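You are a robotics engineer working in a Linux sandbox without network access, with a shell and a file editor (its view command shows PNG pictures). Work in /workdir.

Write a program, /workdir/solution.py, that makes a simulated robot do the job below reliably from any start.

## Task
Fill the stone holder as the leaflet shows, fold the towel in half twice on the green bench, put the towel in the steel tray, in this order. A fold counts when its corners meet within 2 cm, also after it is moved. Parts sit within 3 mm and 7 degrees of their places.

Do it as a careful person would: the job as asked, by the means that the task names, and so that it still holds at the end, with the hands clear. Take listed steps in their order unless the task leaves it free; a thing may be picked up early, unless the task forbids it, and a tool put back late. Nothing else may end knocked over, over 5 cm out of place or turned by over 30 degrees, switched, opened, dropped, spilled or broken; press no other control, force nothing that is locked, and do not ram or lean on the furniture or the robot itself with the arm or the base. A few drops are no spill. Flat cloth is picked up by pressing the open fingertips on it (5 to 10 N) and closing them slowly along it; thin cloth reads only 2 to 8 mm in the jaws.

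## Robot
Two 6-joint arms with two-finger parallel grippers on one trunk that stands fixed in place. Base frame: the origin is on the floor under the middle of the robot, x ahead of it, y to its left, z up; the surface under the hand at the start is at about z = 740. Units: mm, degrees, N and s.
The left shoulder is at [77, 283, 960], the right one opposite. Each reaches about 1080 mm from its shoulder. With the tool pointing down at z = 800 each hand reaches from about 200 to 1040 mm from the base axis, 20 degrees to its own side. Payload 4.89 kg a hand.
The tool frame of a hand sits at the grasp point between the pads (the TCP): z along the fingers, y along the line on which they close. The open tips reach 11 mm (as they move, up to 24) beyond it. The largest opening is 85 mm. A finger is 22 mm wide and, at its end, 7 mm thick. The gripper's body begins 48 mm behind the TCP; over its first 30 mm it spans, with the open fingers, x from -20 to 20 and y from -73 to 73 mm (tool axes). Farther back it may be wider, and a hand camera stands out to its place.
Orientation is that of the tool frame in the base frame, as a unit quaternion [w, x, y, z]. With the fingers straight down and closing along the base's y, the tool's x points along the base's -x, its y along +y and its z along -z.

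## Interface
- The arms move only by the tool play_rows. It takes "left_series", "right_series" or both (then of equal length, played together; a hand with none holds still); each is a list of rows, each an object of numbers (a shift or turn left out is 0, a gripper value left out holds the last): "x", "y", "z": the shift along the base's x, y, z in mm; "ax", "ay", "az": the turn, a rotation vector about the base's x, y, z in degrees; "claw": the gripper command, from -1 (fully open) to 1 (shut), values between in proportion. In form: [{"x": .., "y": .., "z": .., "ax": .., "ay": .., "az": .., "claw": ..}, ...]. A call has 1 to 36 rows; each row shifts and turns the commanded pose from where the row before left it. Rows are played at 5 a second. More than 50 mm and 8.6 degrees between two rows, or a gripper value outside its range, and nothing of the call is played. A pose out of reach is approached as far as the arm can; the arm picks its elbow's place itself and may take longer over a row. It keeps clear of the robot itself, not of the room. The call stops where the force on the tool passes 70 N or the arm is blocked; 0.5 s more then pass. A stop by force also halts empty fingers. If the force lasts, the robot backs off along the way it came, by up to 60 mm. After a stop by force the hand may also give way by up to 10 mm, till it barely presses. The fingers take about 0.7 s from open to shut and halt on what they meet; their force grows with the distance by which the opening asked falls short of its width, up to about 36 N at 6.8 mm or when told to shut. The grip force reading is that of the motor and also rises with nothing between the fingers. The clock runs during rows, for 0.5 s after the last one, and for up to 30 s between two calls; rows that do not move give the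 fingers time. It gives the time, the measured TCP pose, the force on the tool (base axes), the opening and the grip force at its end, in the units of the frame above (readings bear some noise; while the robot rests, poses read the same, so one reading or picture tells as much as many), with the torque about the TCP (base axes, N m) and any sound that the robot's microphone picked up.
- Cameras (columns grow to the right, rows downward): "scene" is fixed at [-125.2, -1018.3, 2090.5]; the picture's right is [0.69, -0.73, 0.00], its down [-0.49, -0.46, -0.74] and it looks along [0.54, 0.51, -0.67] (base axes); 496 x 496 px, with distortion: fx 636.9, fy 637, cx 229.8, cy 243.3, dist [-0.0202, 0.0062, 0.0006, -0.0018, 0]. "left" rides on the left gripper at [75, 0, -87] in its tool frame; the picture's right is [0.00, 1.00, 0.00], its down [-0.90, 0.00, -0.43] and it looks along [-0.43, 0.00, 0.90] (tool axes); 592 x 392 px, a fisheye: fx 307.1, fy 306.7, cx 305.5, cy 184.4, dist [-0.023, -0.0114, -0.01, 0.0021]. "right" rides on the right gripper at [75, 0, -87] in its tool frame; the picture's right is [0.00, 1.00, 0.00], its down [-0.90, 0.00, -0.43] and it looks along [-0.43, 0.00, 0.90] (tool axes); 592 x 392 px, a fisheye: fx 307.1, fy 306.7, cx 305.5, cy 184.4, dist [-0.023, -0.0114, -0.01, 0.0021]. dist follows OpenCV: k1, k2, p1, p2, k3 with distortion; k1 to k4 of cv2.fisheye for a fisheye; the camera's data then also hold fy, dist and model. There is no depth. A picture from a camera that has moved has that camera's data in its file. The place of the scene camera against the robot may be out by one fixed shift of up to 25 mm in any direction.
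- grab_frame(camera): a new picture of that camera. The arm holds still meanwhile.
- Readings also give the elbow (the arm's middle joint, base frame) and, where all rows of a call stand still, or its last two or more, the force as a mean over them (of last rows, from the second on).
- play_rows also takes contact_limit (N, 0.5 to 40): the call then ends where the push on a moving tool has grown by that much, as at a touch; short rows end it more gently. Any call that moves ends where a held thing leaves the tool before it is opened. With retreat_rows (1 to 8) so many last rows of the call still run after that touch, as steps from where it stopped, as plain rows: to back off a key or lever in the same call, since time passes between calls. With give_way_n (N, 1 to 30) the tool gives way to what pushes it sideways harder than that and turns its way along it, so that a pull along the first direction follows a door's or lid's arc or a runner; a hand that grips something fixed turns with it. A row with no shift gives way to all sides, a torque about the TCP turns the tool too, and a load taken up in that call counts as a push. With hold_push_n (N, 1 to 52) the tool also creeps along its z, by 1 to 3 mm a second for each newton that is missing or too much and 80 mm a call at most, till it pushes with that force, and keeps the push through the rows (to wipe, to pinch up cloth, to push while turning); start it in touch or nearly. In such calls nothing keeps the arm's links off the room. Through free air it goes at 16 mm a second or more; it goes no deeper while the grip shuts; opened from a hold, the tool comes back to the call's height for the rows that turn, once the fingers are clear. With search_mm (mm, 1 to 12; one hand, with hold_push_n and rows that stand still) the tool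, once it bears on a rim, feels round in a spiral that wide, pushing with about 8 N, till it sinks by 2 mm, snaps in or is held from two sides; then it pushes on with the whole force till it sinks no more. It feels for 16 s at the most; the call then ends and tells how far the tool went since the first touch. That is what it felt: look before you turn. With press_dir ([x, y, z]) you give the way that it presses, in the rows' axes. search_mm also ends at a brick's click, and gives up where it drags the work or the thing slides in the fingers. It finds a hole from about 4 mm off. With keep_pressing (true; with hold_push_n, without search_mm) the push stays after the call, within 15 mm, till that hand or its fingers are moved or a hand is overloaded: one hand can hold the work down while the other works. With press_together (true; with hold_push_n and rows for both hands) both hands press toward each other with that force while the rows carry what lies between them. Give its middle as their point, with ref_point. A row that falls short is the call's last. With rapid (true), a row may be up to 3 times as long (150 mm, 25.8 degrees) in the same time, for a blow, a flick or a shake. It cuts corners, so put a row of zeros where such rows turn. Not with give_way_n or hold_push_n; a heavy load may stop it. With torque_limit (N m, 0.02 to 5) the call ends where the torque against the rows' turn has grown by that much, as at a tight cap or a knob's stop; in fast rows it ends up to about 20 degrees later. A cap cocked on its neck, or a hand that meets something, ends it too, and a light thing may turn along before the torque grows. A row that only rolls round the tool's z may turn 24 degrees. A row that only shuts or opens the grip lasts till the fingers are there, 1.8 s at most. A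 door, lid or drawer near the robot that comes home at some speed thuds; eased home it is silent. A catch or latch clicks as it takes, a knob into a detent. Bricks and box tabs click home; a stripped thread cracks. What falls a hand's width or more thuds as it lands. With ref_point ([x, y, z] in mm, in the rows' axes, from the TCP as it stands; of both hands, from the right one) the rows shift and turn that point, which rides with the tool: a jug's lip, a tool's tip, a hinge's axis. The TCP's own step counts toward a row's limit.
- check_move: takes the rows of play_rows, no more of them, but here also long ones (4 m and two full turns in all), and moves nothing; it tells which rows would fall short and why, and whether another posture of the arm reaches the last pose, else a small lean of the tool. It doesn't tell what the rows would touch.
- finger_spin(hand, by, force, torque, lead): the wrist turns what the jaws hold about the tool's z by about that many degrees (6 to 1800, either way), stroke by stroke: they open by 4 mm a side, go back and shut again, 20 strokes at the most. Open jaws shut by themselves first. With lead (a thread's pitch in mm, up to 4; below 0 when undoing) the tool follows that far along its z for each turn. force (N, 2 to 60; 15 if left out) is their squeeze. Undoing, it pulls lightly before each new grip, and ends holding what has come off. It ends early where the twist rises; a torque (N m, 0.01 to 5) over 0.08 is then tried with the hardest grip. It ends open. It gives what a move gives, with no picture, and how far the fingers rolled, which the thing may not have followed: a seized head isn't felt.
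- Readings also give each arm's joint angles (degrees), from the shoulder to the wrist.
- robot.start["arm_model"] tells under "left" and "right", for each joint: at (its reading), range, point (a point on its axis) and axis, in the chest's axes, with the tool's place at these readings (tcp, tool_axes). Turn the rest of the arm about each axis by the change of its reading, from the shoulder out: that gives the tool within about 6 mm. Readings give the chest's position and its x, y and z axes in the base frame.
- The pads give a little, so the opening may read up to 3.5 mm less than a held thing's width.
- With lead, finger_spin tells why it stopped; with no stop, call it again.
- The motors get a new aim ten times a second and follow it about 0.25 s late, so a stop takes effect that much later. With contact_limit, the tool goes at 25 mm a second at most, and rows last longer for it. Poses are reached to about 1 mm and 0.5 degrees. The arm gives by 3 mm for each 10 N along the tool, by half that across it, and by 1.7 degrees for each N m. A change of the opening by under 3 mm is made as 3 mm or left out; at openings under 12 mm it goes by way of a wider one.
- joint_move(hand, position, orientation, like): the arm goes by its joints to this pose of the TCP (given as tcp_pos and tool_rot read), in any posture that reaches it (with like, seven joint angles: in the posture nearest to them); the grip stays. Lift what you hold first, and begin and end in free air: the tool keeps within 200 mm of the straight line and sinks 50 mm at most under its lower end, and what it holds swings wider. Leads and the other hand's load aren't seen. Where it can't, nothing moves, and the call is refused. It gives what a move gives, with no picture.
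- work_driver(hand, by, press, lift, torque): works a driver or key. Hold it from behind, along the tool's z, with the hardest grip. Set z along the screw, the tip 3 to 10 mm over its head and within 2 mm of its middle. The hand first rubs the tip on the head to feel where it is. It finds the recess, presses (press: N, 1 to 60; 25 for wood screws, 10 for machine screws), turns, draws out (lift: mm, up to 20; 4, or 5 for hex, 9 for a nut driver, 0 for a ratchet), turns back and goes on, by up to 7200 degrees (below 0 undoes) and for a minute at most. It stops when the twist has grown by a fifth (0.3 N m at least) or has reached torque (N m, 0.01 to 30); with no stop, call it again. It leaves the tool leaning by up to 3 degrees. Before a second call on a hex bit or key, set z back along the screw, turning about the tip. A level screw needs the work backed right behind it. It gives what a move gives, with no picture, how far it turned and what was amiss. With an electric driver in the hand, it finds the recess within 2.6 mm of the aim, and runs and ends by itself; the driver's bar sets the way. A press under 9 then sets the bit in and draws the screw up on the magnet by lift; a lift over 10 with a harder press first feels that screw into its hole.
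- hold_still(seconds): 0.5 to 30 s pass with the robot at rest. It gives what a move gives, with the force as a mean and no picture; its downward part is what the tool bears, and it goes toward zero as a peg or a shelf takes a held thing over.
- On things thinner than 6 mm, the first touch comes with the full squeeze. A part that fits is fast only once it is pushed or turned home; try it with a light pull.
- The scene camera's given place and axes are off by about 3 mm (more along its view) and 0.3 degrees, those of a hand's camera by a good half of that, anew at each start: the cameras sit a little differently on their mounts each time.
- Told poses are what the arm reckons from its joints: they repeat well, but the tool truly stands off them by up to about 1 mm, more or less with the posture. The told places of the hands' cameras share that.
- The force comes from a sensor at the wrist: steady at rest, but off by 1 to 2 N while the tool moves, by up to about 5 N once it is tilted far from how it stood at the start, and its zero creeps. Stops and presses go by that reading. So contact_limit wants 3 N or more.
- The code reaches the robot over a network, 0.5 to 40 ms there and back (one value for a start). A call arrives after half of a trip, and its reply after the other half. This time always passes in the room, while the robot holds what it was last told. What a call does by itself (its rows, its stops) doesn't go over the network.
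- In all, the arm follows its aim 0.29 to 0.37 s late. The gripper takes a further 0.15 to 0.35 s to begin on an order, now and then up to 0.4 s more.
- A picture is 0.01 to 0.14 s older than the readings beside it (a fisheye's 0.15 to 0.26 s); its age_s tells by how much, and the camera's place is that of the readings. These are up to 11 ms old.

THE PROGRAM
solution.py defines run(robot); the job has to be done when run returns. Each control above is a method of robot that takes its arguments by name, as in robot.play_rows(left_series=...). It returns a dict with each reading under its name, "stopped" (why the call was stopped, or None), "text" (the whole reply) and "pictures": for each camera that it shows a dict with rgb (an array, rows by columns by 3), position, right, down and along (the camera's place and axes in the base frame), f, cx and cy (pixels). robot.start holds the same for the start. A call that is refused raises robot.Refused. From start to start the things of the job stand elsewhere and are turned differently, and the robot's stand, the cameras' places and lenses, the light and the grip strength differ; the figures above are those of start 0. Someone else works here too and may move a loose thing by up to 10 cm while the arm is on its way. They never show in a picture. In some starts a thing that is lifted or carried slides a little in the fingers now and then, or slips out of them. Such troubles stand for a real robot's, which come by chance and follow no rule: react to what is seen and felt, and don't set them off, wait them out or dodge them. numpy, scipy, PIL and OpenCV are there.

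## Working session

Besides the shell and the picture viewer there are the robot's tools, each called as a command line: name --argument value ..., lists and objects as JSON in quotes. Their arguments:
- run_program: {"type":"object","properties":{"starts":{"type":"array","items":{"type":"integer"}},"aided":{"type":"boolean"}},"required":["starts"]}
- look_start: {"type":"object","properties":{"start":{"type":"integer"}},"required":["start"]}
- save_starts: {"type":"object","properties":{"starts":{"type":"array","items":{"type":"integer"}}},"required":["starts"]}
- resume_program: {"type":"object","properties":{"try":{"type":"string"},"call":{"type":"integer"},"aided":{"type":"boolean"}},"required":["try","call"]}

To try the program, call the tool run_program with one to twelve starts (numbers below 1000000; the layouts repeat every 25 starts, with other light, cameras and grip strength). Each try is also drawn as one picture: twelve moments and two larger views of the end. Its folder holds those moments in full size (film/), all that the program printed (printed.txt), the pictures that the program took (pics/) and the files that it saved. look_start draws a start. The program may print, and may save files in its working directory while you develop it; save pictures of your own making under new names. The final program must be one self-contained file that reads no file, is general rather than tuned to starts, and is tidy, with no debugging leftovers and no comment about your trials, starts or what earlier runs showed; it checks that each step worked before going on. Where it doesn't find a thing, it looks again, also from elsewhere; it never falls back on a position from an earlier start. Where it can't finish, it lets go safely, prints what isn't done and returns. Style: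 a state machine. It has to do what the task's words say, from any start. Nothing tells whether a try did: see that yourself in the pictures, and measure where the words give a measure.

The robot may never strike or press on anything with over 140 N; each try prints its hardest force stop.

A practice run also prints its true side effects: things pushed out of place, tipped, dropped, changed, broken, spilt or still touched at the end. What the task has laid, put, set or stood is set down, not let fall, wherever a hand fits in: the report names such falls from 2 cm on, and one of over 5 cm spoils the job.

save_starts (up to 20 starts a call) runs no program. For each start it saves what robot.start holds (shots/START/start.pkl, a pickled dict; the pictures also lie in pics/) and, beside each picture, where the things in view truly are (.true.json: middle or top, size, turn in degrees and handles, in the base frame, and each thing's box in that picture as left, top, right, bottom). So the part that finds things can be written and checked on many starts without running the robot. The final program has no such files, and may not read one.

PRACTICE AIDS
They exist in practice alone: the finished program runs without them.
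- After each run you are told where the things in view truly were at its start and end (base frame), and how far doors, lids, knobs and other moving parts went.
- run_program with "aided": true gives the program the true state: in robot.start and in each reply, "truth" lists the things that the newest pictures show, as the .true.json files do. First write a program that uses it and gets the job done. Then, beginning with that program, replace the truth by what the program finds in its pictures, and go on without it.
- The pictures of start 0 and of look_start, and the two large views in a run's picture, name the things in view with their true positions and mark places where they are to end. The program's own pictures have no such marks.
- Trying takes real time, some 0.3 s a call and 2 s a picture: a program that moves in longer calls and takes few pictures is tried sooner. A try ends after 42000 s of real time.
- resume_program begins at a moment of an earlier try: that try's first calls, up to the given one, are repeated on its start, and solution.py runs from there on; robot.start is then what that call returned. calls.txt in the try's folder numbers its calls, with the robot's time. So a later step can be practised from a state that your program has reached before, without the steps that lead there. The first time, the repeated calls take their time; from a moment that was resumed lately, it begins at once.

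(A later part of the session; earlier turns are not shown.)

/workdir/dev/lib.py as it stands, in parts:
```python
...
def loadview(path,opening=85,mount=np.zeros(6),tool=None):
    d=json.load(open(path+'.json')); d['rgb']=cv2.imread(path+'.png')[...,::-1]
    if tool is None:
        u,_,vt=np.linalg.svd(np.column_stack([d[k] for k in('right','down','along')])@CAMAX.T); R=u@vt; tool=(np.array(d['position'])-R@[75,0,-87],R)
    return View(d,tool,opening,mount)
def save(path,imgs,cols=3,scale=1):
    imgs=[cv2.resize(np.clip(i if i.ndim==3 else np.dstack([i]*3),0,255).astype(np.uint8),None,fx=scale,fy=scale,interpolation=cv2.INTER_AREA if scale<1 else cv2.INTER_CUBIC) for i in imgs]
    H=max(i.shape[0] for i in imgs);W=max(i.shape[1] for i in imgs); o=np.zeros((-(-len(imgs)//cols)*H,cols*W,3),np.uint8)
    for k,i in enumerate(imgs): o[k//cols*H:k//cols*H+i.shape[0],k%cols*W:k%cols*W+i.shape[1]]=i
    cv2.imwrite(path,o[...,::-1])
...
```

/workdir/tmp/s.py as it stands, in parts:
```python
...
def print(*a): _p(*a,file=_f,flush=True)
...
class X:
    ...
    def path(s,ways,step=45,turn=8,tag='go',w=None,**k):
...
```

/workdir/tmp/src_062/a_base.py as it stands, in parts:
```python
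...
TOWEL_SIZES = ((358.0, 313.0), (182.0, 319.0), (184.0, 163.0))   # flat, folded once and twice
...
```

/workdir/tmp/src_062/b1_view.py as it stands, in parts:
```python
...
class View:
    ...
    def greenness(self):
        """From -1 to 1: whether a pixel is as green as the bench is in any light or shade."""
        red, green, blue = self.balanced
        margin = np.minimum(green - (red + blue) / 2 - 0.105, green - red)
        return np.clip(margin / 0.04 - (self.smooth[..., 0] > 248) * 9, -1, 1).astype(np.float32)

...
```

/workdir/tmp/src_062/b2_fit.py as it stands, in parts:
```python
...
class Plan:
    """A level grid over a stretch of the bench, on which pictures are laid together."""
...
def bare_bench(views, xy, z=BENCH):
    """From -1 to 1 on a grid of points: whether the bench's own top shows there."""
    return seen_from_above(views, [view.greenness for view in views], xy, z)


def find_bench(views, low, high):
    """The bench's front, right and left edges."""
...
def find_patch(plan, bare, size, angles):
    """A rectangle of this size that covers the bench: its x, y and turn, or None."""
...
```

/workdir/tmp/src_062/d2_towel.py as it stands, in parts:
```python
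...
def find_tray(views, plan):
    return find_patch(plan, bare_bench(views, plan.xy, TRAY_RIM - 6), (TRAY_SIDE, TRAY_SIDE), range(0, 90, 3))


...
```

run_program --starts '[500,501,502,503,504,505,506,507,508,509,510,511]'

```text
start 500: the program ran to its end; ended at 948 s after 728 calls; force stops 0; side effects: none; picture: runs/062_start500/film.png
truly, at the start (base frame, mm): coarse water stone middle [738.0, -145.0, 765.0], turned -81.0 degrees; medium water stone middle [739.0, -237.0, 765.0], turned -88.0 degrees; fine water stone middle [717.0, -300.0, 765.0], turned -88.0 degrees; leather strop middle [735.0, -377.0, 763.0], turned -94.0 degrees; long slip stone middle [784.0, -456.0, 762.0], turned -27.0 degrees; short slip stone middle [683.0, -439.0, 762.0], turned 120.0 degrees; rubbing stone middle [762.0, 380.0, 767.0], turned 61.0 degrees; polishing bar middle [672.0, 482.0, 770.0], turned -26.0 degrees; honing oil flask middle [808.0, 287.0, 790.0], turned -75.0 degrees; towel middle [855.0, 80.0, 742.0], its own corners [[678.0, 236.0, 741.0], [678.0, -76.0, 741.0], [1033.0, -75.0, 741.0], [1033.0, 236.0, 742.0]], 96% lying open; green bench top [985.0, 80.0, 740.0], turned -90.0 degrees; cloth tray top [972.0, 396.0, 744.0], turned -90.0 degrees
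truly, at the end (base frame, mm): coarse water stone middle [944.0, -151.0, 773.0], turned -90.0 degrees; medium water stone middle [946.0, -201.0, 773.0], turned -90.0 degrees; fine water stone middle [946.0, -244.0, 773.0], turned -90.0 degrees; leather strop middle [946.0, -286.0, 771.0], turned -90.0 degrees; long slip stone middle [983.0, -326.0, 770.0], turned -90.0 degrees; short slip stone middle [895.0, -326.0, 770.0], turned 90.0 degrees; rubbing stone middle [887.0, -370.0, 775.0], turned 90.0 degrees; polishing bar middle [944.0, -370.0, 778.0], turned 90.0 degrees; honing oil flask middle [1002.0, -369.0, 798.0], turned -38.0 degrees; towel middle [977.0, 410.0, 748.0], its own corners [[895.0, 331.0, 750.0], [891.0, 337.0, 745.0], [890.0, 336.0, 747.0], [889.0, 332.0, 748.0]], 26% lying open; green bench top [985.0, 80.0, 740.0], turned -90.0 degrees; cloth tray top [972.0, 396.0, 744.0], turned -90.0 degrees
Done: the holder is full, and the folded towel lies in the tray.

start 501: the program ran to its end; ended at 1030 s after 766 calls; force stops 0; side effects: none; picture: runs/062_start501/film.png
truly, at the start (base frame, mm): coarse water stone middle [699.0, -141.0, 765.0], turned 71.0 degrees; medium water stone middle [661.0, -208.0, 765.0], turned -88.0 degrees; fine water stone middle [740.0, -306.0, 765.0], turned 17.0 degrees; leather strop middle [617.0, -401.0, 763.0], turned 17.0 degrees; long slip stone middle [680.0, -445.0, 762.0], turned -5.0 degrees; short slip stone middle [845.0, -464.0, 762.0], turned 24.0 degrees; rubbing stone middle [778.0, 635.0, 767.0], turned 69.0 degrees; polishing bar middle [684.0, 283.0, 770.0], turned -54.0 degrees; honing oil flask middle [613.0, 435.0, 790.0], turned 148.0 degrees;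 towel middle [805.0, 80.0, 742.0], its own corners [[628.0, 236.0, 741.0], [628.0, -76.0, 741.0], [983.0, -75.0, 741.0], [983.0, 236.0, 742.0]], 96% lying open; green bench top [935.0, 80.0, 740.0], turned -90.0 degrees; cloth tray top [902.0, 448.0, 744.0], turned -78.0 degrees
truly, at the end (base frame, mm): coarse water stone middle [895.0, -151.0, 773.0], turned 90.0 degrees; medium water stone middle [895.0, -199.0, 773.0], turned -90.0 degrees; fine water stone middle [896.0, -243.0, 773.0], turned 90.0 degrees; leather strop middle [895.0, -285.0, 771.0], turned 90.0 degrees; long slip stone middle [932.0, -326.0, 770.0], turned -90.0 degrees; short slip stone middle [845.0, -325.0, 770.0], turned 90.0 degrees; rubbing stone middle [837.0, -369.0, 775.0], turned -90.0 degrees; polishing bar middle [893.0, -369.0, 778.0], turned -90.0 degrees; honing oil flask middle [951.0, -369.0, 798.0], turned 137.0 degrees; towel middle [901.0, 455.0, 748.0], its own corners [[835.0, 368.0, 750.0], [827.0, 367.0, 745.0], [824.0, 367.0, 747.0], [831.0, 361.0, 748.0]], 26% lying open; green bench top [935.0, 80.0, 740.0], turned -90.0 degrees; cloth tray top [902.0, 448.0, 744.0], turned -78.0 degrees; wax tin middle [780.0, -800.0, 752.0], turned -90.0 degrees
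carry: the rubbing stone slipped or met something
carry: the rubbing stone slipped or met something
Done: the holder is full, and the folded towel lies in the tray.

start 502: the program ran to its end; ended at 962 s after 703 calls; force stops 0; side effects: none; picture: runs/062_start502/film.png
truly, at the start (base frame, mm): coarse water stone middle [680.0, -268.0, 765.0], turned -68.0 degrees; medium water stone middle [714.0, -161.0, 765.0], turned -82.0 degrees; fine water stone middle [757.0, -530.0, 765.0], turned 80.0 degrees; leather strop middle [710.0, -374.0, 763.0], turned 80.0 degrees; long slip stone middle [744.0, -470.0, 762.0], turned 88.0 degrees; short slip stone middle [659.0, -465.0, 762.0], turned 55.0 degrees; rubbing stone middle [697.0, 347.0, 767.0], turned 175.0 degrees; polishing bar middle [688.0, 529.0, 770.0], turned 87.0 degrees; honing oil flask middle [641.0, 316.0, 790.0], turned -51.0 degrees; towel middle [805.0, 30.0, 742.0], its own corners [[628.0, 186.0, 741.0], [628.0, -126.0, 741.0], [983.0, -125.0, 741.0], [983.0, 186.0, 742.0]], 96% lying open; green bench top [935.0, 30.0, 740.0], turned -90.0 degrees; cloth tray top [869.0, 341.0, 744.0], turned -81.0 degrees
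truly, at the end (base frame, mm): coarse water stone middle [896.0, -201.0, 773.0], turned -90.0 degrees; medium water stone middle [896.0, -249.0, 773.0], turned -90.0 degrees; fine water stone middle [895.0, -294.0, 773.0], turned 90.0 degrees; leather strop middle [896.0, -335.0, 771.0], turned 90.0 degrees; long slip stone middle [932.0, -376.0, 770.0], turned 90.0 degrees; short slip stone middle [846.0, -375.0, 770.0], turned 90.0 degrees; rubbing stone middle [836.0, -419.0, 775.0], turned -90.0 degrees; polishing bar middle [894.0, -420.0, 778.0], turned 90.0 degrees; honing oil flask middle [952.0, -419.0, 798.0], turned -80.0 degrees; towel middle [866.0, 348.0, 748.0], its own corners [[788.0, 270.0, 751.0], [784.0, 266.0, 745.0], [782.0, 266.0, 747.0], [783.0, 268.0, 748.0]], 26% lying open; green bench top [935.0, 30.0, 740.0], turned -90.0 degrees; cloth tray top [869.0, 341.0, 744.0], turned -81.0 degrees
carry: the polishing bar slipped or met something
Done: the holder is full, and the folded towel lies in the tray.

start 503: the program ran to its end; ended at 351 s after 386 calls; force stops 0; side effects: none; picture: runs/062_start503/film.png
truly, at the start (base frame, mm): coarse water stone middle [711.0, -235.0, 765.0], turned -86.0 degrees; medium water stone middle [721.0, -298.0, 765.0], turned -88.0 degrees; fine water stone middle [722.0, -398.0, 765.0], turned -108.0 degrees; leather strop middle [604.0, -446.0, 763.0], turned -12.0 degrees; long slip stone middle [659.0, -162.0, 762.0], turned 61.0 degrees; short slip stone middle [664.0, -475.0, 762.0], turned 8.0 degrees; rubbing stone middle [624.0, 239.0, 767.0], turned -179.0 degrees; polishing bar middle [672.0, 301.0, 770.0], turned 42.0 degrees; honing oil flask middle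 [695.0, 488.0, 790.0], turned 5.0 degrees; towel middle [805.0, 30.0, 742.0], its own corners [[628.0, 186.0, 741.0], [628.0, -126.0, 741.0], [983.0, -125.0, 741.0], [983.0, 186.0, 742.0]], 96% lying open; green bench top [935.0, 30.0, 740.0], turned -90.0 degrees; cloth tray top [913.0, 381.0, 744.0], turned -69.0 degrees; steel tray middle [913.0, 381.0, 751.0], turned -69.0 degrees
truly, at the end (base frame, mm): coarse water stone middle [711.0, -235.0, 765.0], turned -86.0 degrees; medium water stone middle [721.0, -298.0, 765.0], turned -88.0 degrees; fine water stone middle [722.0, -398.0, 765.0], turned -108.0 degrees; leather strop middle [604.0, -446.0, 763.0], turned -12.0 degrees; long slip stone middle [659.0, -162.0, 762.0], turned 61.0 degrees; short slip stone middle [664.0, -475.0, 762.0], turned 8.0 degrees; rubbing stone middle [624.0, 239.0, 767.0], turned -179.0 degrees; polishing bar middle [672.0, 301.0, 770.0], turned 42.0 degrees; honing oil flask middle [695.0, 488.0, 790.0], turned 5.0 degrees; towel middle [805.0, 30.0, 742.0], its own corners [[628.0, 186.0, 741.0], [628.0, -126.0, 741.0], [983.0, -125.0, 741.0], [983.0, 186.0, 742.0]], 96% lying open; green bench top [935.0, 30.0, 740.0], turned -90.0 degrees; cloth tray top [913.0, 381.0, 744.0], turned -69.0 degrees
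find_things: the towel or the tray is not in sight
find_things: the towel or the tray is not in sight
find_things: the towel or the tray is not in sight
find_things: the towel or the tray is not in sight
find_things: the towel or the tray is not in sight
find_things: the towel or the tray is not in sight
find_things: the towel or the tray is not in sight
find_things: the towel or the tray is not in sight
Not done: the coarse water stone into the holder, the medium water stone into the holder, the fine water stone into the holder, the leather strop into the holder, the long slip stone into the holder, the short slip stone into the holder, the rubbing stone into the holder, the polishing bar into the holder, the honing oil flask into the holder, the towel's first fold, the towel's second fold, the towel into the tray

start 504: the program ran to its end; ended at 955 s after 722 calls; force stops 0; side effects: none; picture: runs/062_start504/film.png
truly, at the start (base frame, mm): coarse water stone middle [689.0, -250.0, 765.0], turned 57.0 degrees; medium water stone middle [698.0, -341.0, 765.0], turned -84.0 degrees; fine water stone middle [772.0, -561.0, 765.0], turned 95.0 degrees; leather strop middle [708.0, -472.0, 763.0], turned -89.0 degrees; long slip stone middle [650.0, -526.0, 762.0], turned -127.0 degrees; short slip stone middle [716.0, -391.0, 762.0], turned -97.0 degrees; rubbing stone middle [607.0, 386.0, 767.0], turned -120.0 degrees; polishing bar middle [724.0, 458.0, 770.0], turned -51.0 degrees; honing oil flask middle [733.0, 316.0, 790.0], turned 17.0 degrees; towel middle [805.0, -20.0, 742.0], its own corners [[628.0, 136.0, 741.0], [628.0, -176.0, 741.0], [983.0, -174.0, 741.0], [983.0, 136.0, 742.0]], 96% lying open; green bench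 top [935.0, -20.0, 740.0], turned -90.0 degrees; cloth tray top [911.0, 319.0, 744.0], turned -77.0 degrees
truly, at the end (base frame, mm): coarse water stone middle [895.0, -252.0, 773.0], turned 90.0 degrees; medium water stone middle [896.0, -300.0, 773.0], turned -90.0 degrees; fine water stone middle [896.0, -343.0, 773.0], turned 90.0 degrees; leather strop middle [896.0, -386.0, 771.0], turned -90.0 degrees; long slip stone middle [933.0, -426.0, 770.0], turned -90.0 degrees; rubbing stone middle [838.0, -470.0, 775.0], turned -91.0 degrees; polishing bar middle [894.0, -471.0, 778.0], turned -90.0 degrees; honing oil flask middle [952.0, -469.0, 798.0], turned -18.0 degrees; towel middle [904.0, 325.0, 748.0], its own corners [[838.0, 232.0, 750.0], [834.0, 234.0, 745.0], [831.0, 234.0, 747.0], [833.0, 232.0, 747.0]], 26% lying open; green bench top [935.0, -20.0, 740.0], turned -90.0 degrees; cloth tray top [911.0, 319.0, 744.0], turned -77.0 degrees
Done: the holder is full, and the folded towel lies in the tray.

start 505: the program ran to its end; ended at 985 s after 723 calls; force stops 0; side effects: none; picture: runs/062_start505/film.png
truly, at the start (base frame, mm): coarse water stone middle [751.0, -142.0, 765.0], turned -93.0 degrees; medium water stone middle [756.0, -87.0, 765.0], turned 90.0 degrees; fine water stone middle [673.0, -278.0, 765.0], turned -169.0 degrees; leather strop middle [827.0, -266.0, 763.0], turned 5.0 degrees; long slip stone middle [656.0, -399.0, 762.0], turned -157.0 degrees; short slip stone middle [739.0, -393.0, 762.0], turned -66.0 degrees; rubbing stone middle [681.0, 459.0, 767.0], turned -150.0 degrees; polishing bar middle [739.0, 307.0, 770.0], turned -139.0 degrees; honing oil flask middle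 [734.0, 518.0, 790.0], turned 74.0 degrees; towel middle [855.0, 130.0, 742.0], its own corners [[678.0, 286.0, 741.0], [678.0, -26.0, 741.0], [1033.0, -25.0, 741.0], [1033.0, 286.0, 742.0]], 96% lying open; green bench top [985.0, 130.0, 740.0], turned -90.0 degrees; cloth tray top [916.0, 451.0, 744.0], turned -82.0 degrees
truly, at the end (base frame, mm): coarse water stone middle [945.0, -101.0, 773.0], turned -90.0 degrees; medium water stone middle [946.0, -149.0, 773.0], turned 90.0 degrees; fine water stone middle [945.0, -193.0, 773.0], turned -90.0 degrees; leather strop middle [945.0, -235.0, 771.0], turned 90.0 degrees; long slip stone middle [983.0, -276.0, 770.0], turned -90.0 degrees; short slip stone middle [894.0, -276.0, 770.0], turned -90.0 degrees; rubbing stone middle [888.0, -320.0, 775.0], turned -90.0 degrees; polishing bar middle [942.0, -320.0, 778.0], turned 90.0 degrees; honing oil flask middle [1002.0, -320.0, 798.0], turned 77.0 degrees; towel middle [915.0, 458.0, 748.0], its own corners [[844.0, 370.0, 750.0], [840.0, 373.0, 745.0], [838.0, 372.0, 747.0], [839.0, 368.0, 748.0]], 25% lying open; green bench top [985.0, 130.0, 740.0], turned -90.0 degrees; cloth tray top [916.0, 451.0, 744.0], turned -82.0 degrees; wax tin middle [830.0, -750.0, 752.0], turned -90.0 degrees
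Done: the holder is full, and the folded towel lies in the tray.

start 506: the program ran to its end; ended at 1015 s after 741 calls; force stops 0; side effects: none; picture: runs/062_start506/film.png
truly, at the start (base frame, mm): coarse water stone middle [720.0, -101.0, 765.0], turned -85.0 degrees; medium water stone middle [722.0, -172.0, 765.0], turned -106.0 degrees; fine water stone middle [773.0, -241.0, 765.0], turned -79.0 degrees; leather strop middle [753.0, -305.0, 763.0], turned -100.0 degrees; long slip stone middle [829.0, -379.0, 762.0], turned 56.0 degrees; short slip stone middle [682.0, -367.0, 762.0], turned -128.0 degrees; rubbing stone middle [699.0, 555.0, 767.0], turned 157.0 degrees; polishing bar middle [706.0, 342.0, 770.0], turned 109.0 degrees; honing oil flask middle [745.0, 397.0, 790.0], turned 76.0 degrees; towel middle [855.0, 130.0, 742.0], its own corners [[678.0, 286.0, 741.0], [678.0, -26.0, 741.0], [1033.0, -25.0, 741.0], [1033.0, 286.0, 742.0]], 96% lying open; green bench top [985.0, 130.0, 740.0], turned -90.0 degrees; cloth tray top [934.0, 474.0, 744.0], turned -68.0 degrees
truly, at the end (base frame, mm): coarse water stone middle [945.0, -102.0, 773.0], turned -90.0 degrees; medium water stone middle [946.0, -149.0, 773.0], turned -90.0 degrees; fine water stone middle [946.0, -194.0, 773.0], turned -90.0 degrees; leather strop middle [945.0, -236.0, 771.0], turned -90.0 degrees; honing oil flask middle [1001.0, -321.0, 798.0], turned 83.0 degrees; towel middle [939.0, 479.0, 748.0], its own corners [[902.0, 370.0, 750.0], [898.0, 374.0, 745.0], [897.0, 374.0, 747.0], [898.0, 369.0, 748.0]], 26% lying open; green bench top [985.0, 130.0, 740.0], turned -90.0 degrees; cloth tray top [934.0, 474.0, 744.0],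 turned -68.0 degrees; wax tin middle [830.0, -750.0, 752.0], turned -90.0 degrees
Done: the holder is full, and the folded towel lies in the tray.

start 507: the program ran to its end; ended at 922 s after 682 calls; force stops 0; side effects: none; picture: runs/062_start507/film.png
truly, at the start (base frame, mm): coarse water stone middle [749.0, -143.0, 765.0], turned 132.0 degrees; medium water stone middle [677.0, -258.0, 765.0], turned 85.0 degrees; fine water stone middle [687.0, -397.0, 765.0], turned -70.0 degrees; leather strop middle [712.0, -327.0, 763.0], turned -93.0 degrees; long slip stone middle [722.0, -475.0, 762.0], turned 77.0 degrees; short slip stone middle [884.0, -447.0, 762.0], turned -60.0 degrees; rubbing stone middle [619.0, 397.0, 767.0], turned -64.0 degrees; polishing bar middle [621.0, 481.0, 770.0], turned 83.0 degrees; honing oil flask middle [617.0, 270.0, 790.0], turned -173.0 degrees; towel middle [833.0, 109.0, 742.0], its own corners [[652.0, 260.0, 741.0], [661.0, -52.0, 741.0], [1015.0, -41.0, 741.0], [1006.0, 270.0, 742.0]], 96% lying open; green bench top [935.0, 80.0, 740.0], turned -90.0 degrees; cloth tray top [813.0, 446.0, 744.0], turned -117.0 degrees; steel tray middle [813.0, 446.0, 751.0], turned -117.0 degrees
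truly, at the end (base frame, mm): coarse water stone middle [895.0, -152.0, 773.0], turned 90.0 degrees; medium water stone middle [895.0, -200.0, 773.0], turned 90.0 degrees; fine water stone middle [896.0, -244.0, 773.0], turned -90.0 degrees; leather strop middle [895.0, -285.0, 771.0], turned -90.0 degrees; long slip stone middle [933.0, -326.0, 770.0], turned 90.0 degrees; short slip stone middle [845.0, -327.0, 770.0], turned -90.0 degrees; rubbing stone middle [837.0, -369.0, 775.0], turned -90.0 degrees; polishing bar middle [894.0, -370.0, 778.0], turned 91.0 degrees; honing oil flask middle [952.0, -369.0, 798.0], turned -172.0 degrees; towel middle [799.0, 447.0, 748.0], its own corners [[818.0, 342.0, 751.0], [821.0, 333.0, 745.0], [819.0, 331.0, 747.0], [814.0, 333.0, 748.0]], 26% lying open; green bench top [935.0, 80.0, 740.0], turned -90.0 degrees; cloth tray top [813.0, 446.0, 744.0], turned -117.0 degrees; steel tray middle [813.0, 446.0, 751.0], turned -117.0 degrees; wax tin middle [780.0, -800.0, 752.0], turned -90.0 degrees
Done: the holder is full, and the folded towel lies in the tray.

start 508: the program ran to its end; ended at 939 s after 720 calls; force stops 0; side effects: none; picture: runs/062_start508/film.png
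truly, at the start (base frame, mm): coarse water stone middle [703.0, -232.0, 765.0], turned -106.0 degrees; medium water stone middle [682.0, -317.0, 765.0], turned -94.0 degrees; fine water stone middle [714.0, -371.0, 765.0], turned -85.0 degrees; leather strop middle [706.0, -433.0, 763.0], turned -74.0 degrees; long slip stone middle [681.0, -506.0, 762.0], turned 110.0 degrees; short slip stone middle [790.0, -531.0, 762.0], turned 48.0 degrees; rubbing stone middle [666.0, 399.0, 767.0], turned 97.0 degrees; polishing bar middle [675.0, 282.0, 770.0], turned 49.0 degrees; honing oil flask middle [685.0, 495.0, 790.0], turned -154.0 degrees; towel middle [805.0, -20.0, 742.0], its own corners [[628.0, 136.0, 741.0], [628.0, -176.0, 741.0], [983.0, -174.0, 741.0], [983.0, 136.0, 742.0]], 96% lying open; green bench top [935.0, -20.0, 740.0], turned -90.0 degrees; cloth tray top [876.0, 325.0, 744.0], turned -103.0 degrees
truly, at the end (base frame, mm): coarse water stone middle [895.0, -252.0, 773.0], turned -90.0 degrees; medium water stone middle [896.0, -300.0, 773.0], turned -90.0 degrees; fine water stone middle [896.0, -344.0, 773.0], turned -90.0 degrees; leather strop middle [896.0, -385.0, 771.0], turned -90.0 degrees; long slip stone middle [933.0, -425.0, 770.0], turned 89.0 degrees; short slip stone middle [845.0, -425.0, 770.0], turned 90.0 degrees; rubbing stone middle [837.0, -469.0, 775.0], turned 90.0 degrees; polishing bar middle [892.0, -470.0, 778.0], turned -90.0 degrees; honing oil flask middle [951.0, -469.0, 798.0], turned -155.0 degrees; towel middle [881.0, 325.0, 748.0], its own corners [[788.0, 274.0, 750.0], [776.0, 267.0, 745.0], [774.0, 268.0, 747.0], [781.0, 275.0, 748.0]], 27% lying open; green bench top [935.0, -20.0, 740.0],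 turned -90.0 degrees; cloth tray top [876.0, 325.0, 744.0], turned -103.0 degrees
grip: the fingers met something beside the coarse water stone
Done: the holder is full, and the folded towel lies in the tray.

start 509: the program ran to its end; ended at 911 s after 699 calls; force stops 0; side effects: none; picture: runs/062_start509/film.png
truly, at the start (base frame, mm): coarse water stone middle [713.0, -118.0, 765.0], turned -87.0 degrees; medium water stone middle [693.0, -272.0, 765.0], turned -89.0 degrees; fine water stone middle [794.0, -236.0, 765.0], turned -2.0 degrees; leather strop middle [675.0, -326.0, 763.0], turned -99.0 degrees; long slip stone middle [802.0, -458.0, 762.0], turned 29.0 degrees; short slip stone middle [656.0, -405.0, 762.0], turned -129.0 degrees; rubbing stone middle [692.0, 378.0, 767.0], turned 66.0 degrees; polishing bar middle [641.0, 458.0, 770.0], turned -93.0 degrees; honing oil flask middle [732.0, 297.0, 790.0], turned 45.0 degrees; towel middle [789.0, 68.0, 742.0], its own corners [[590.0, 193.0, 741.0], [637.0, -111.0, 742.0], [989.0, -57.0, 741.0], [940.0, 250.0, 742.0]], 96% lying open; green bench top [935.0, 80.0, 740.0], turned -90.0 degrees; cloth tray top [921.0, 396.0, 744.0], turned -108.0 degrees
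truly, at the end (base frame, mm): coarse water stone middle [895.0, -152.0, 773.0], turned -90.0 degrees; medium water stone middle [896.0, -199.0, 773.0], turned -90.0 degrees; fine water stone middle [895.0, -244.0, 773.0], turned -90.0 degrees; leather strop middle [896.0, -286.0, 771.0], turned -90.0 degrees; long slip stone middle [933.0, -326.0, 770.0], turned 90.0 degrees; short slip stone middle [845.0, -326.0, 770.0], turned -90.0 degrees; rubbing stone middle [837.0, -370.0, 775.0], turned 90.0 degrees; polishing bar middle [894.0, -369.0, 778.0], turned -90.0 degrees; honing oil flask middle [952.0, -370.0, 798.0], turned 20.0 degrees; towel middle [916.0, 394.0, 748.0], its own corners [[813.0, 340.0, 750.0], [817.0, 341.0, 745.0], [815.0, 341.0, 747.0], [811.0, 341.0, 748.0]], 26% lying open; green bench top [935.0, 80.0, 740.0], turned -90.0 degrees; cloth tray top [921.0, 396.0, 744.0], turned -108.0 degrees; wax tin middle [780.0, -800.0, 752.0], turned -90.0 degrees
Done: the holder is full, and the folded towel lies in the tray.

start 510: the program ran to its end; ended at 976 s after 731 calls; force stops 0; side effects: none; picture: runs/062_start510/film.png
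truly, at the start (base frame, mm): coarse water stone middle [675.0, -160.0, 765.0], turned 101.0 degrees; medium water stone middle [702.0, -96.0, 765.0], turned 87.0 degrees; fine water stone middle [691.0, -464.0, 765.0], turned 103.0 degrees; leather strop middle [683.0, -358.0, 763.0], turned -99.0 degrees; long slip stone middle [685.0, -271.0, 762.0], turned -9.0 degrees; short slip stone middle [746.0, -269.0, 762.0], turned -167.0 degrees; rubbing stone middle [765.0, 475.0, 767.0], turned 109.0 degrees; polishing bar middle [741.0, 613.0, 770.0], turned 74.0 degrees; honing oil flask middle [746.0, 388.0, 790.0], turned 36.0 degrees; towel middle [805.0, 80.0, 742.0], its own corners [[628.0, 236.0, 741.0], [628.0, -76.0, 741.0], [983.0, -74.0, 741.0], [983.0, 236.0, 742.0]], 96% lying open; green bench top [935.0, 80.0, 740.0], turned -90.0 degrees; cloth tray top [945.0, 387.0, 744.0], turned -94.0 degrees; steel tray middle [945.0, 387.0, 751.0], turned -94.0 degrees
truly, at the end (base frame, mm): coarse water stone middle [895.0, -152.0, 773.0], turned 90.0 degrees; medium water stone middle [896.0, -199.0, 773.0], turned 90.0 degrees; fine water stone middle [896.0, -243.0, 773.0], turned 90.0 degrees; leather strop middle [895.0, -285.0, 771.0], turned -90.0 degrees; long slip stone middle [933.0, -326.0, 770.0], turned -90.0 degrees; short slip stone middle [844.0, -327.0, 770.0], turned -90.0 degrees; rubbing stone middle [836.0, -371.0, 775.0], turned 90.0 degrees; polishing bar middle [894.0, -370.0, 778.0], turned 90.0 degrees; honing oil flask middle [950.0, -368.0, 798.0], turned 56.0 degrees; towel middle [957.0, 388.0, 748.0], its own corners [[874.0, 306.0, 750.0], [877.0, 309.0, 745.0], [875.0, 309.0, 747.0], [872.0, 306.0, 748.0]], 25%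 lying open; green bench top [935.0, 80.0, 740.0], turned -90.0 degrees; cloth tray top [945.0, 387.0, 744.0], turned -94.0 degrees; wax tin middle [780.0, -800.0, 752.0], turned -90.0 degrees
Done: the holder is full, and the folded towel lies in the tray.

start 511: the program ran to its end; ended at 1007 s after 776 calls; force stops 0; side effects: none; picture: runs/062_start511/film.png
truly, at the start (base frame, mm): coarse water stone middle [695.0, -218.0, 765.0], turned 110.0 degrees; medium water stone middle [707.0, -350.0, 765.0], turned -78.0 degrees; fine water stone middle [696.0, -551.0, 765.0], turned 119.0 degrees; leather strop middle [706.0, -420.0, 763.0], turned -75.0 degrees; long slip stone middle [819.0, -538.0, 762.0], turned -99.0 degrees; short slip stone middle [594.0, -471.0, 762.0], turned 169.0 degrees; rubbing stone middle [678.0, 388.0, 767.0], turned -78.0 degrees; polishing bar middle [666.0, 293.0, 770.0], turned -33.0 degrees; honing oil flask middle [697.0, 502.0, 790.0], turned 166.0 degrees; towel middle [802.0, -7.0, 742.0], its own corners [[626.0, 150.0, 741.0], [625.0, -162.0, 741.0], [980.0, -162.0, 741.0], [980.0, 149.0, 742.0]], 96% lying open; green bench top [935.0, -20.0, 740.0], turned -90.0 degrees; cloth tray top [915.0, 362.0, 744.0], turned -102.0 degrees
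truly, at the end (base frame, mm): coarse water stone middle [895.0, -252.0, 773.0], turned 90.0 degrees; medium water stone middle [896.0, -300.0, 773.0], turned -90.0 degrees; fine water stone middle [896.0, -345.0, 773.0], turned 90.0 degrees; leather strop middle [896.0, -386.0, 771.0], turned -90.0 degrees; long slip stone middle [933.0, -425.0, 770.0], turned -90.0 degrees; short slip stone middle [846.0, -426.0, 770.0], turned 90.0 degrees; rubbing stone middle [838.0, -470.0, 775.0], turned -90.0 degrees; polishing bar middle [894.0, -469.0, 778.0], turned -90.0 degrees; honing oil flask middle [952.0, -471.0, 798.0], turned 174.0 degrees; towel middle [915.0, 370.0, 748.0], its own corners [[821.0, 308.0, 750.0], [817.0, 313.0, 745.0], [815.0, 314.0, 747.0], [816.0, 310.0, 747.0]], 25% lying open; green bench top [935.0, -20.0, 740.0], turned -90.0 degrees; cloth tray top [915.0, 362.0, 744.0], turned -102.0 degrees
Done: the holder is full, and the folded towel lies in the tray.
```

```bash
cd /workdir; sed -n '/^def find_bench/,$p' src/b2_fit.py; cat src/b1_view.py; ls runs/062_start503/pics | grep png | head -24 | tr '\n' ' '
```

```text
def find_bench(views, low, high):
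    """The bench's front, right and left edges."""
    plan = Plan(low, high)
    bare = bare_bench(views, plan.xy)
    from_front = (bare[:, bare.mean(0) > 0].mean(1) + 0.5).cumsum()
    front = from_front.argmin()
    from_right = (bare[front:front + 100].mean(0) + 0.3).cumsum()
    right = from_right[:len(from_right) // 2].argmin()
    left = right + from_right[right:].argmax()
    return plan.xy[front, 0, 0] + 1, plan.xy[0, right, 1] + 1, plan.xy[0, left, 1] + 1


def find_patch(plan, bare, size, angles):
    """A rectangle of this size that covers the bench: its x, y and turn, or None."""
    def stencil(u, v):
        depth = inside(u, v, *size)
        within, around = (depth > 2) & (depth < 40), (depth < -2) & (depth > -14)
        return (around / around.sum() - within / within.sum()) / 2

    score, *place = plan.match(bare, stencil, np.hypot(*size) / 2 + 16, angles)
    log("patch", size, score, place)  #DBG
    return np.array(place) if score > 0.5 else None


def patch_corners(place, size):
    """A rectangle's corners, counterclockwise from that at its own -x, -y."""
    own = np.array([[-1, -1], [1, -1], [1, 1], [-1, 1]]) * np.array(size) / 2
    return place[:2] + own @ turn(place[2] * UP)[:2, :2].T


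def patch_place(corners):
    """The x, y and turn of the rectangle that these corners make, and its size."""
    along = (corners[1] + corners[2] - corners[0] - corners[3]) / 2
    across = (corners[2] + corners[3] - corners[0] - corners[1]) / 2
    place = np.r_[corners.mean(0), bearing(along + [across[1], -across[0]])]
    return place, np.linalg.norm([along, across], axis=1)


def bench_begins(views, start, end, reach, z):
    """Where the bare bench begins on the right of a line: places along the line and how far out."""
    way = heading(bearing(end - start))[:2]
    along, out = np.arange(10, np.linalg.norm(end - start) - 9, 3), np.arange(-reach - 5, reach + 5.1, 0.5)
    bare = bare_bench(views, start + along[:, None, None] * way + out[:, None] * [way[1], -way[0]], z)
    step = cv2.filter2D(bare, -1, np.sign(np.arange(-10, 11))[None] / 20)[:, 10:-10]
    found = step.max(1) > 0.6
    return along[found], out[10:-10][step.argmax(1)][found]


def trace_side(views, start, end, reach, z):
    """The lines (point, direction) that a patch's side follows near its start and its end; None if it is not seen."""
    along, out = bench_begins(views, start, end, reach, z)
    length, way = np.linalg.norm(end - start), heading(bearing(end - start))[:2]
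    if len(along) < 0.3 * length / 3:
        return None
    lines = []
    for at in (0, length):
        near = 0.03 + np.exp(-((along - at) / 90) ** 2)
        slope, offset = 0.0, np.median(out)
        for scale in (6, 3, 1.5, 1.5):
            miss = (out - offset - slope * (along - at)) / scale
            slope, offset = np.polyfit(along - at, out, 1, w=np.sqrt(near / (1 + miss ** 2)))
        right = np.array([way[1], -way[0]])
        lines.append((start + at * way + offset * right, way + slope * right))
    return lines


def trace_patch(views, corners, z, reaches=(20, 7)):
    """The corners of a patch on the bench, from a guess. A side that is not seen goes with the opposite one."""
    for reach in reaches:
        sides = [trace_side(views, corners[k], corners[(k + 1) % 4], reach, z) for k in range(4)]
        for k in range(4):
            if sides[k] is None and sides[k - 2] is None:
                return None
            if sides[k] is None:
                across = corners[k] - corners[k - 1], corners[(k + 1) % 4] - corners[k - 2]
                sides[k] = [(point + step, way) for (point, way), step in zip(sides[k - 2][::-1], across)]
        corners = np.array([crossing(sides[k - 1][1], sides[k][0]) for k in range(4)])
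    return corners


def crossing(first, second):
    return first[0] + first[1] * np.linalg.solve(np.column_stack([first[1], -second[1]]), second[0] - first[0])[0]
# ---------------------------------------------------------------- pictures

COLOURS = {                                     # in full light and in the shade, where they look richer
    "bench": ((112, 145, 110), (112, 145, 115)), "wood": ((232, 197, 139), (246, 197, 129)),
    "white": ((240, 234, 222), (237, 234, 210)), "black": ((68, 68, 67), (66, 68, 68)),
    "blue": ((90, 122, 163), (98, 122, 159)), "red": ((191, 84, 66), (188, 84, 62)),
    "yellow": ((229, 205, 96), (249, 205, 86)), "brown": ((135, 81, 59), (126, 81, 57)),
    "green": ((88, 158, 94), (86, 158, 96)), "pink": ((244, 165, 173), (273, 165, 176)),
    "orange": ((205, 110, 28), (184, 110, 41)),
}
BENCH_GREEN = np.array(COLOURS["bench"][0], float)
LIGHT_FROM_ABOVE = ((1.03, 1.04, 1.03), (.93, .91, .91), (.77, .76, .75), (.62, .63, .62), (.6, .55, .54),
                    (.47, .47, .48), (.34, .35, .4), (.35, .34, .33), (.23, .24, .26), (.26, .24, .23), (.14, .15, .18))
LIGHT_FROM_AROUND = ((1.31, 1.34, 1.29), (.46, .42, .38), (.33, .27, .2), (.24, .24, .2), (.27, .24, .12),
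                     (.21, .15, .11), (.13, .12, .11), (.16, .11, .07))


def box_corners(low, high):
    return np.array([[x, y, z] for x in (low[0], high[0]) for y in (low[1], high[1])
                     for z in (low[2], high[2])], float)


class View:
    """A hand camera's picture. mount: shift (mm) and turn (degrees) of the camera, in its own axes."""

    def __init__(self, picture, tool, opening, mount):
        self.rgb = np.asarray(picture["rgb"], np.float32)
        self.told_place = np.array(picture["position"], float)
        u, _, vt = np.linalg.svd(np.column_stack([picture[k] for k in ("right", "down", "along")]))
        self.told_axes = u @ vt
        self.focal = np.array([picture["f"], picture["fy"]])
        self.middle = np.array([picture["cx"], picture["cy"]])
        self.dist = list(picture["dist"])
        self.tool, self.opening = tool, opening
        self.remount(mount)
        self.free = self.not_gripper()

    def remount(self, mount):
        self.place = self.told_place + self.told_axes @ mount[:3]
        self.axes = self.told_axes @ turn(mount[3:])

    def bend(self, angle):
        return angle * np.polyval(self.dist[::-1] + [1], angle ** 2)

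    def project(self, points):
        local = (np.asarray(points, float) - self.place) @ self.axes
        off_axis = np.hypot(local[..., :1], local[..., 1:2]) + 1e-9
        angle = np.minimum(np.arctan2(off_axis, local[..., 2:]), 1.45)
        return self.middle + self.focal * self.bend(angle) * local[..., :2] / off_axis

    def sample(self, image, pixels):
        pixels = np.asarray(pixels, np.float32)
        return cv2.remap(image, pixels[..., 0], pixels[..., 1], cv2.INTER_LINEAR)

    def shows(self, point):
        return self.sample(self.free.astype(np.float32), self.project(point)[None, None])[0, 0] > 0.99

    def cover(self, corners, grow=0):
        """The pixels that a convex body with these corners covers."""
        share = np.linspace(0, 1, 9)[:, None, None, None]
        pixels = self.project(corners[:, None] * share + corners[None] * (1 - share)).reshape(-1, 2)
        mask = np.zeros(self.rgb.shape[:2], np.uint8)
        cv2.fillConvexPoly(mask, cv2.convexHull(np.round(pixels * 16).astype(np.int32)), 1, shift=4)
        return cv2.dilate(mask, np.ones((2 * grow + 1,) * 2, np.uint8)) > 0

    def not_gripper(self):
        """Where the picture shows the room: inside the lens's circle and clear of the hand."""
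        rows, columns = np.indices(self.rgb.shape[:2])
        free = np.hypot(columns - self.middle[0], rows - self.middle[1]) < 0.96 * self.focal[0]
        free &= np.pad(np.ones((rows.shape[0] - 4, rows.shape[1] - 4), bool), 2)
        gap, tip = self.opening / 2, tip_reach(self.opening)
        bodies = [box_corners((-20, -40, -75), (20, 40, -53))]
        for s in (-1, 1):
            knuckle = box_corners((-15, s * (gap + 1), tip - 56), (15, s * (gap + 23), tip - 41))
            bodies += [box_corners((-11.5, s * gap, tip - 40), (11.5, s * (gap + 8), tip)),
                       np.vstack([box_corners((-7, s * gap, tip - 40), (7, s * (gap + 13), tip - 22)), knuckle]),
                       np.vstack([knuckle, box_corners((-15, s * 10, -80), (15, s * (56 + gap / 3), -58))])]
        for corners in bodies:
            free &= ~self.cover(self.tool[0] + corners @ self.tool[1].T, grow=4)
        return free

    @cached_property
    def gain(self):
        """The camera's exposure and colour cast, told by how the lit bench looks."""
        pixels = self.smooth[self.free]
        red, green, blue = pixels.T
        pixels = pixels[(green > 1.1 * red) & (green < 1.6 * red) & (green > 1.1 * blue)]
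        unclipped = pixels[pixels[:, 1] < 250]
        if len(unclipped) < 300:
            return np.ones(3)
        bright = np.percentile(unclipped[:, 1], [70, 95])
        tint = np.median(unclipped[(unclipped[:, 1] >= bright[0]) & (unclipped[:, 1] <= bright[1])], 0)
        return tint * np.percentile(pixels[:, 0], 82) / tint[0] / BENCH_GREEN

    @cached_property
    def smooth(self):
        return cv2.GaussianBlur(self.rgb, (0, 0), 0.9)

    @cached_property
    def balanced(self):
        """The logarithms of red, green and blue, rid of the camera's exposure and colour cast."""
        return np.log(self.smooth / self.gain + 3).astype(np.float32).transpose(2, 0, 1)

    @cached_property
    def greenness(self):
        """From -1 to 1: whether a pixel is as green as the bench is in any light or shade."""
        red, green, blue = self.balanced
        margin = np.minimum(green - (red + blue) / 2 - 0.105, green - red)
        return np.clip(margin / 0.04 - (self.smooth[..., 0] > 248) * 9, -1, 1).astype(np.float32)

    @cached_property
    def entries(self):
        """Each pixel's entry in the tables of likeness."""
        return np.round(np.sqrt(self.smooth / 255) * 47).astype(np.int32) @ np.array([48 * 48, 48, 1], np.int32)

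    @cached_property
    def likeness(self):
        """For each colour, how well every RGB value fits it under some light."""
        def tones(rgb):
            rgb = np.minimum(rgb, 255)
            red, green, blue = np.log(rgb + 4 + 0.12 * rgb.max(1, keepdims=True)).T
            return np.stack([red - green, blue - green, 0.12 * (red + green + blue)], -1)

        levels = (np.arange(48) / 47) ** 2 * 255
        table = np.stack(np.meshgrid(levels, levels, levels, indexing="ij"), -1).reshape(-1, 3)
        seen, blur = tones(table), 0.055 + 1.0 / (table.mean(1) + 5)
        fits = {}
        for name, (lit, shaded) in COLOURS.items():
            lights = np.array(LIGHT_FROM_ABOVE + (() if name == "bench" else LIGHT_FROM_AROUND))
            shade = np.clip((1 - lights.mean(1, keepdims=True)) / 0.6, 0, 1)
            looks = self.gain * lights * ((1 - shade) * lit + shade * shaded)
            nearest = np.min([((seen - tone) ** 2).sum(1) for tone in tones(looks)], 0)
            fits[name] = ((1 + nearest / blur ** 2 / 4) ** -4).astype(np.float32)
        return fits

    def evidence(self, colour):
        """From -1 to 1: how much each pixel speaks for a thing of this colour; 0 where it is hidden."""
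        fits = self.likeness
        rivals = [fit * (1 if name == "bench" else 0.1 if {name, colour} == {"black", "white"} else 0.4)
                  for name, fit in fits.items() if name != colour]
        rest = np.max(rivals, 0) + 0.002
        return ((fits[colour] - rest) / (fits[colour] + rest)).astype(np.float32)[self.entries] * self.free


000_left.png 000_right.png 000_scene.png 006_right.png 011_right.png 015_right.png 020_right.png 024_right.png 029_right.png 034_right.png 038_right.png 043_right.png 050_left.png 055_left.png 059_left.png 064_left.png 068_left.png 073_left.png 077_left.png 082_left.png 086_left.png 094_right.png 098_right.png 103_right.png 
```

```bash
cd /workdir && export OMP_NUM_THREADS=1 && sed -n '/^class Plan/,/^def find_bench/p' src/b2_fit.py | head -150; cat > tmp/t41.py <<'E'
exec(open('dev/lib.py').read())
P=[p[:-4] for p in sorted(glob.glob('runs/062_start503/pics/*.png'),key=lambda p:int(os.path.basename(p).split('_')[0]))][3:]
V=[loadview(p) for p in P[:4]+P[12:18]]
save('tmp/a.png',[v.rgb for v in V[:1]+V[3:]],cols=4,scale=0.6)
E
python3 tmp/t41.py
```

```text
class Plan:
    """A level grid over a stretch of the bench, on which pictures are laid together."""

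    CELL = 2.0

    def __init__(self, low, high):
        steps = [np.arange(a, b, self.CELL) for a, b in zip(low[:2], high[:2])]
        self.xy = np.stack(np.meshgrid(*steps, indexing="ij"), -1)

    def match(self, layer, stencil, radius, angles):
        """Where a stencil, given in a thing's own axes, fits best: score, x, y and turn."""
        steps = np.arange(-(radius // self.CELL), radius // self.CELL + 1) * self.CELL
        x, y = np.meshgrid(steps, steps, indexing="ij")
        best = (-np.inf,)
        for angle in angles:
            c, s, _ = heading(angle)
            kernel = stencil(c * x + s * y, c * y - s * x).astype(np.float32)
            score = cv2.filter2D(layer.astype(np.float32), -1, kernel, borderType=cv2.BORDER_CONSTANT)
            cell = np.unravel_index(score.argmax(), score.shape)
            best = max(best, (float(score[cell]), *self.xy[cell], float(angle)))
        return best


def inside(u, v, length, width):
    """How far points lie inside a rectangle about the origin."""
    return np.minimum(length / 2 - np.abs(u), width / 2 - np.abs(v))


def line(start, end, spacing=5.0, margin=2.5):
    """Points along an edge, each with the edge's direction."""
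    start, end = np.asarray(start, float), np.asarray(end, float)
    length = np.linalg.norm(end - start)
    way = (end - start) / length
    steps = np.linspace(margin, length - margin, max(3, round(length / spacing)))
    return np.stack([start + steps[:, None] * way, np.tile(way, (len(steps), 1))], 1)


def rectangle(length, width, z=0.0, **options):
    corners = np.array([[-1, -1, 0], [1, -1, 0], [1, 1, 0], [-1, 1, 0]]) * [length / 2, width / 2, 0] + z * UP
    return np.vstack([line(corners[k - 1], corners[k], **options) for k in range(4)])


def circle(diameter, z=0.0, count=24):
    angles = np.arange(count) * 360 / count
    return np.array([[heading(a) * diameter / 2 + z * UP, heading(a + 90)] for a in angles])


def placed(edges, position, axes):
    return edges @ axes.T + [position, np.zeros(3)]


def snap(view, edges, reach, bright_left=False):
    """Seek each edge point's counterpart in the picture, up to reach pixels across the edge.

    Returns which points are in sight, which were found, their pixels and the edges' normals.
    """
    pixels = view.project(edges[:, 0])
    along = view.project(edges[:, 0] + edges[:, 1]) - pixels
    along /= np.linalg.norm(along, axis=1, keepdims=True) + 1e-9
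    normal = along[:, ::-1] * [1, -1]
    steps = np.arange(-reach - 3, reach + 3.1, 0.5)
    across = pixels[:, None] + steps[:, None] * normal[:, None]
    profile = np.mean([view.sample(view.rgb, across + k * along[:, None]) for k in range(-2, 3)], 0)
    slope = 2 * gaussian_filter1d(profile, 1.6, axis=1, order=1)
    strength = slope[..., 0] if bright_left else np.linalg.norm(slope, axis=2)
    level = gaussian_filter1d(profile.max(2), 4, axis=1) + 25
    peaks = (strength >= np.roll(strength, 1, 1)) & (strength > np.roll(strength, -1, 1)) & (np.abs(steps) <= reach)
    contrast = peaks * strength / level
    each = np.arange(len(edges))
    best = (np.minimum(contrast, 0.12) * (1 - 0.4 * np.abs(steps) / reach) + 0.05 * contrast).argmax(1)
    best = np.clip(best, 1, len(steps) - 2)
    before, at, after = (strength[each, best + k] for k in (-1, 0, 1))
    offset = steps[best] + 0.25 * (after - before) / np.maximum(2 * at - before - after, 1e-6)
    in_sight = (view.sample(view.free.astype(np.float32), across[:, [4, len(steps) // 2, -5]]) > 0.99).all(1)
    found = in_sight & (contrast[each, best] > 0.025)
    return in_sight, found, pixels + offset[:, None] * normal, normal


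def fit_edges(views, model, guess, spread, reaches, bright_left=False):
    """Fit a model's parameters, known to about spread, to the edges in the pictures.

    model(view, parameters) gives the edges that the view shows: points and directions.
    Returns the parameters and, for each view, the misses in pixels of the points in sight.
    """
    guess, spread = np.array(guess, float), np.array(spread, float)
    start = guess
    for reach in reaches:
        marks = [snap(view, model(view, start), reach, bright_left) for view in views]

        def misses(now, marks=marks):
            return [((view.project(model(view, now)[:, 0]) - pixels) * normal).sum(1)
                    for view, (_, _, pixels, normal) in zip(views, marks)]

        def cost(steps, scale=max(0.4, reach / 4)):
            miss = np.concatenate([m[mark[1]] for m, mark in zip(misses(guess + steps * spread), marks)])
            return np.r_[np.sign(miss) * np.sqrt(np.log1p((miss / scale) ** 2)), steps]

        start = guess + spread * least_squares(cost, (start - guess) / spread, max_nfev=12).x
    return start, [np.where(found, np.abs(miss), np.inf)[in_sight]
                   for miss, (in_sight, found, _, _) in zip(misses(start), marks)]


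def agreement(misses, within=1.0):
    """The share of edge points that the pictures bear out."""
    misses = np.concatenate(misses)
    return np.sum(misses < within) / max(len(misses), 12)


# ---------------------------------------------------------------- the holder

def holder_face(u, v):
    """Which points, in the holder's axes, belong to its top face."""
    face = inside(u, v, *HOLDER_SIZE) > 0
    for part in PARTS:
        a, b = u - part.pocket[0], v - part.pocket[1]
        depth = part.width / 2 - np.hypot(a, b) if part.round else inside(a, b, part.length, part.width)
        face &= depth < -POCKET_PLAY / 2
    return face


def holder_edges():
    """The rims of the top face, each running with the face on its left."""
    rims = [rectangle(*HOLDER_SIZE)]
    for part in PARTS:
        length, width = part.length + POCKET_PLAY, part.width + POCKET_PLAY
        rim = circle(width) if part.round else rectangle(length, width, spacing=4)
        rims.append(rim * [[1], [-1]] + [[*part.pocket, 0], [0, 0, 0]])
    return np.vstack(rims)


def relief(image):
    return cv2.GaussianBlur(image, (0, 0), 0.8) - cv2.GaussianBlur(image, (0, 0), 3)


def match_holder(views, low, high):
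    """The holder's x, y and turn, by the pattern of its pockets; None if it is not there."""
    plan = Plan(low, high)
    total, count = 0.0, 0
    for view in views:
        light, seen = drape(view, np.log(view.rgb[..., 0] + 10), plan.xy, HOLDER_TOP)
        total, count = total + np.tanh(relief(light) / 0.1) * seen, count + seen

    def stencil(u, v):
        pattern = relief(holder_face(u, v).astype(np.float32))
        return pattern / np.abs(pattern).sum()

    score, *place = plan.match(total / np.maximum(count, 1), stencil, 180, range(-12, 13, 2))
    log("holder", score, place)  #DBG
    return np.array(place) if score > 0.3 else None
```

View /workdir/tmp/a.png

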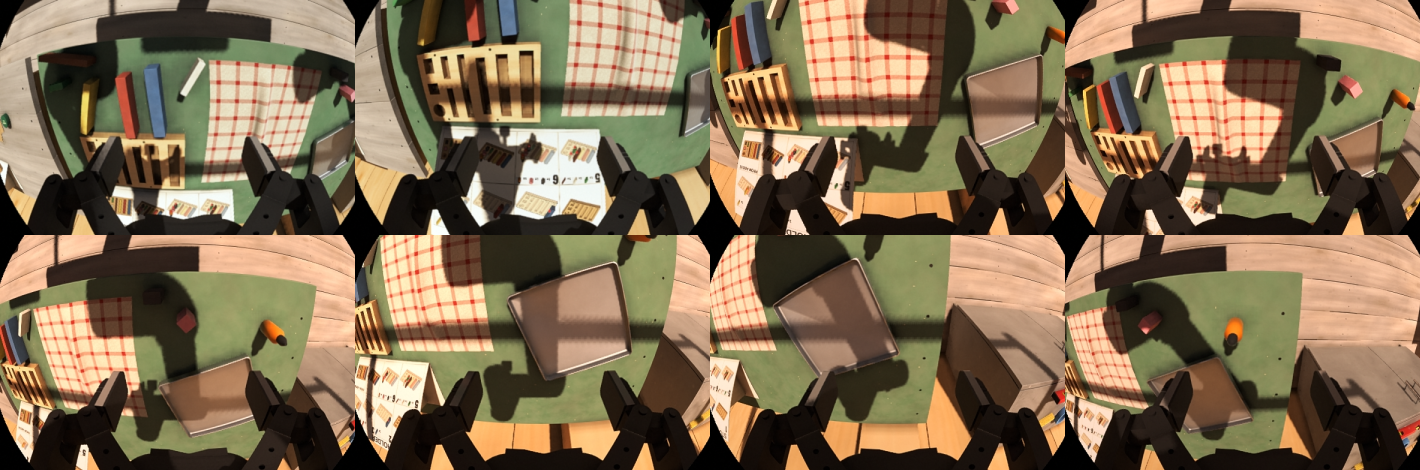

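```bash
cd /workdir && export OMP_NUM_THREADS=1 && sed -n '/^def drape/,/^class Plan/p' src/b2_fit.py; sed -n '/^def bare_bench/,/^def /p' src/*.py | head -30; sed -n '/^def find_tray/,/^def /p' src/*.py | head -40; cat >> tmp/t41.py <<'E'
def log(*a): print(*[np.round(x,2) if not isinstance(x,str) else x for x in a])
for v in V: print(v.gain, (v.greenness[v.free]>0).mean().round(2))
f=find_bench(V,np.array([895-420,-313-370]),np.array([995,-313+1050])); print(f)
plan=Plan((f[0],-313),(f[0]+560,f[2])); b=bare_bench(V,plan.xy)
print(find_patch(plan,b,TOWEL_SIZES[0],range(-16,17,2)), find_tray(V,plan))
save('tmp/a.png',[(v.greenness+1)*127 for v in V[3:]]+[(b+1)*127],cols=4,scale=0.5)
E
python3 tmp/t41.py
```

```text
def drape(view, image, xy, z):
    """A one-channel image as it lies at height z on a grid of points, and where that is in sight."""
    pixels = view.project(np.dstack([xy, np.full(xy.shape[:2], z)]))
    return view.sample(image, pixels), view.sample(view.free.astype(np.float32), pixels) > 0.99


class Plan:
def bare_bench(views, xy, z=BENCH):
    """From -1 to 1 on a grid of points: whether the bench's own top shows there."""
    return seen_from_above(views, [view.greenness for view in views], xy, z)


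def find_bench(views, low, high):
def find_tray(views, plan):
    return find_patch(plan, bare_bench(views, plan.xy, TRAY_RIM - 6), (TRAY_SIDE, TRAY_SIDE), range(0, 90, 3))


def stripes(views, plan):
[1.06 0.99 0.92] 0.33
[1.15 1.07 1.  ] 0.29
[1.09 1.01 0.94] 0.28
[1.09 1.02 0.95] 0.29
[1. 1. 1.] 0.21
[1. 1. 1.] 0.21
[1. 1. 1.] 0.23
[1. 1. 1.] 0.23
[1. 1. 1.] 0.22
[1. 1. 1.] 0.24
(np.float64(578.0), np.float64(-570.0), np.float64(626.0))
patch [358. 313.] 0.58 [806.  31.   0.]
patch [235. 235.] 0.43 [910. 383.  21.]
[806.  31.   0.] None
```

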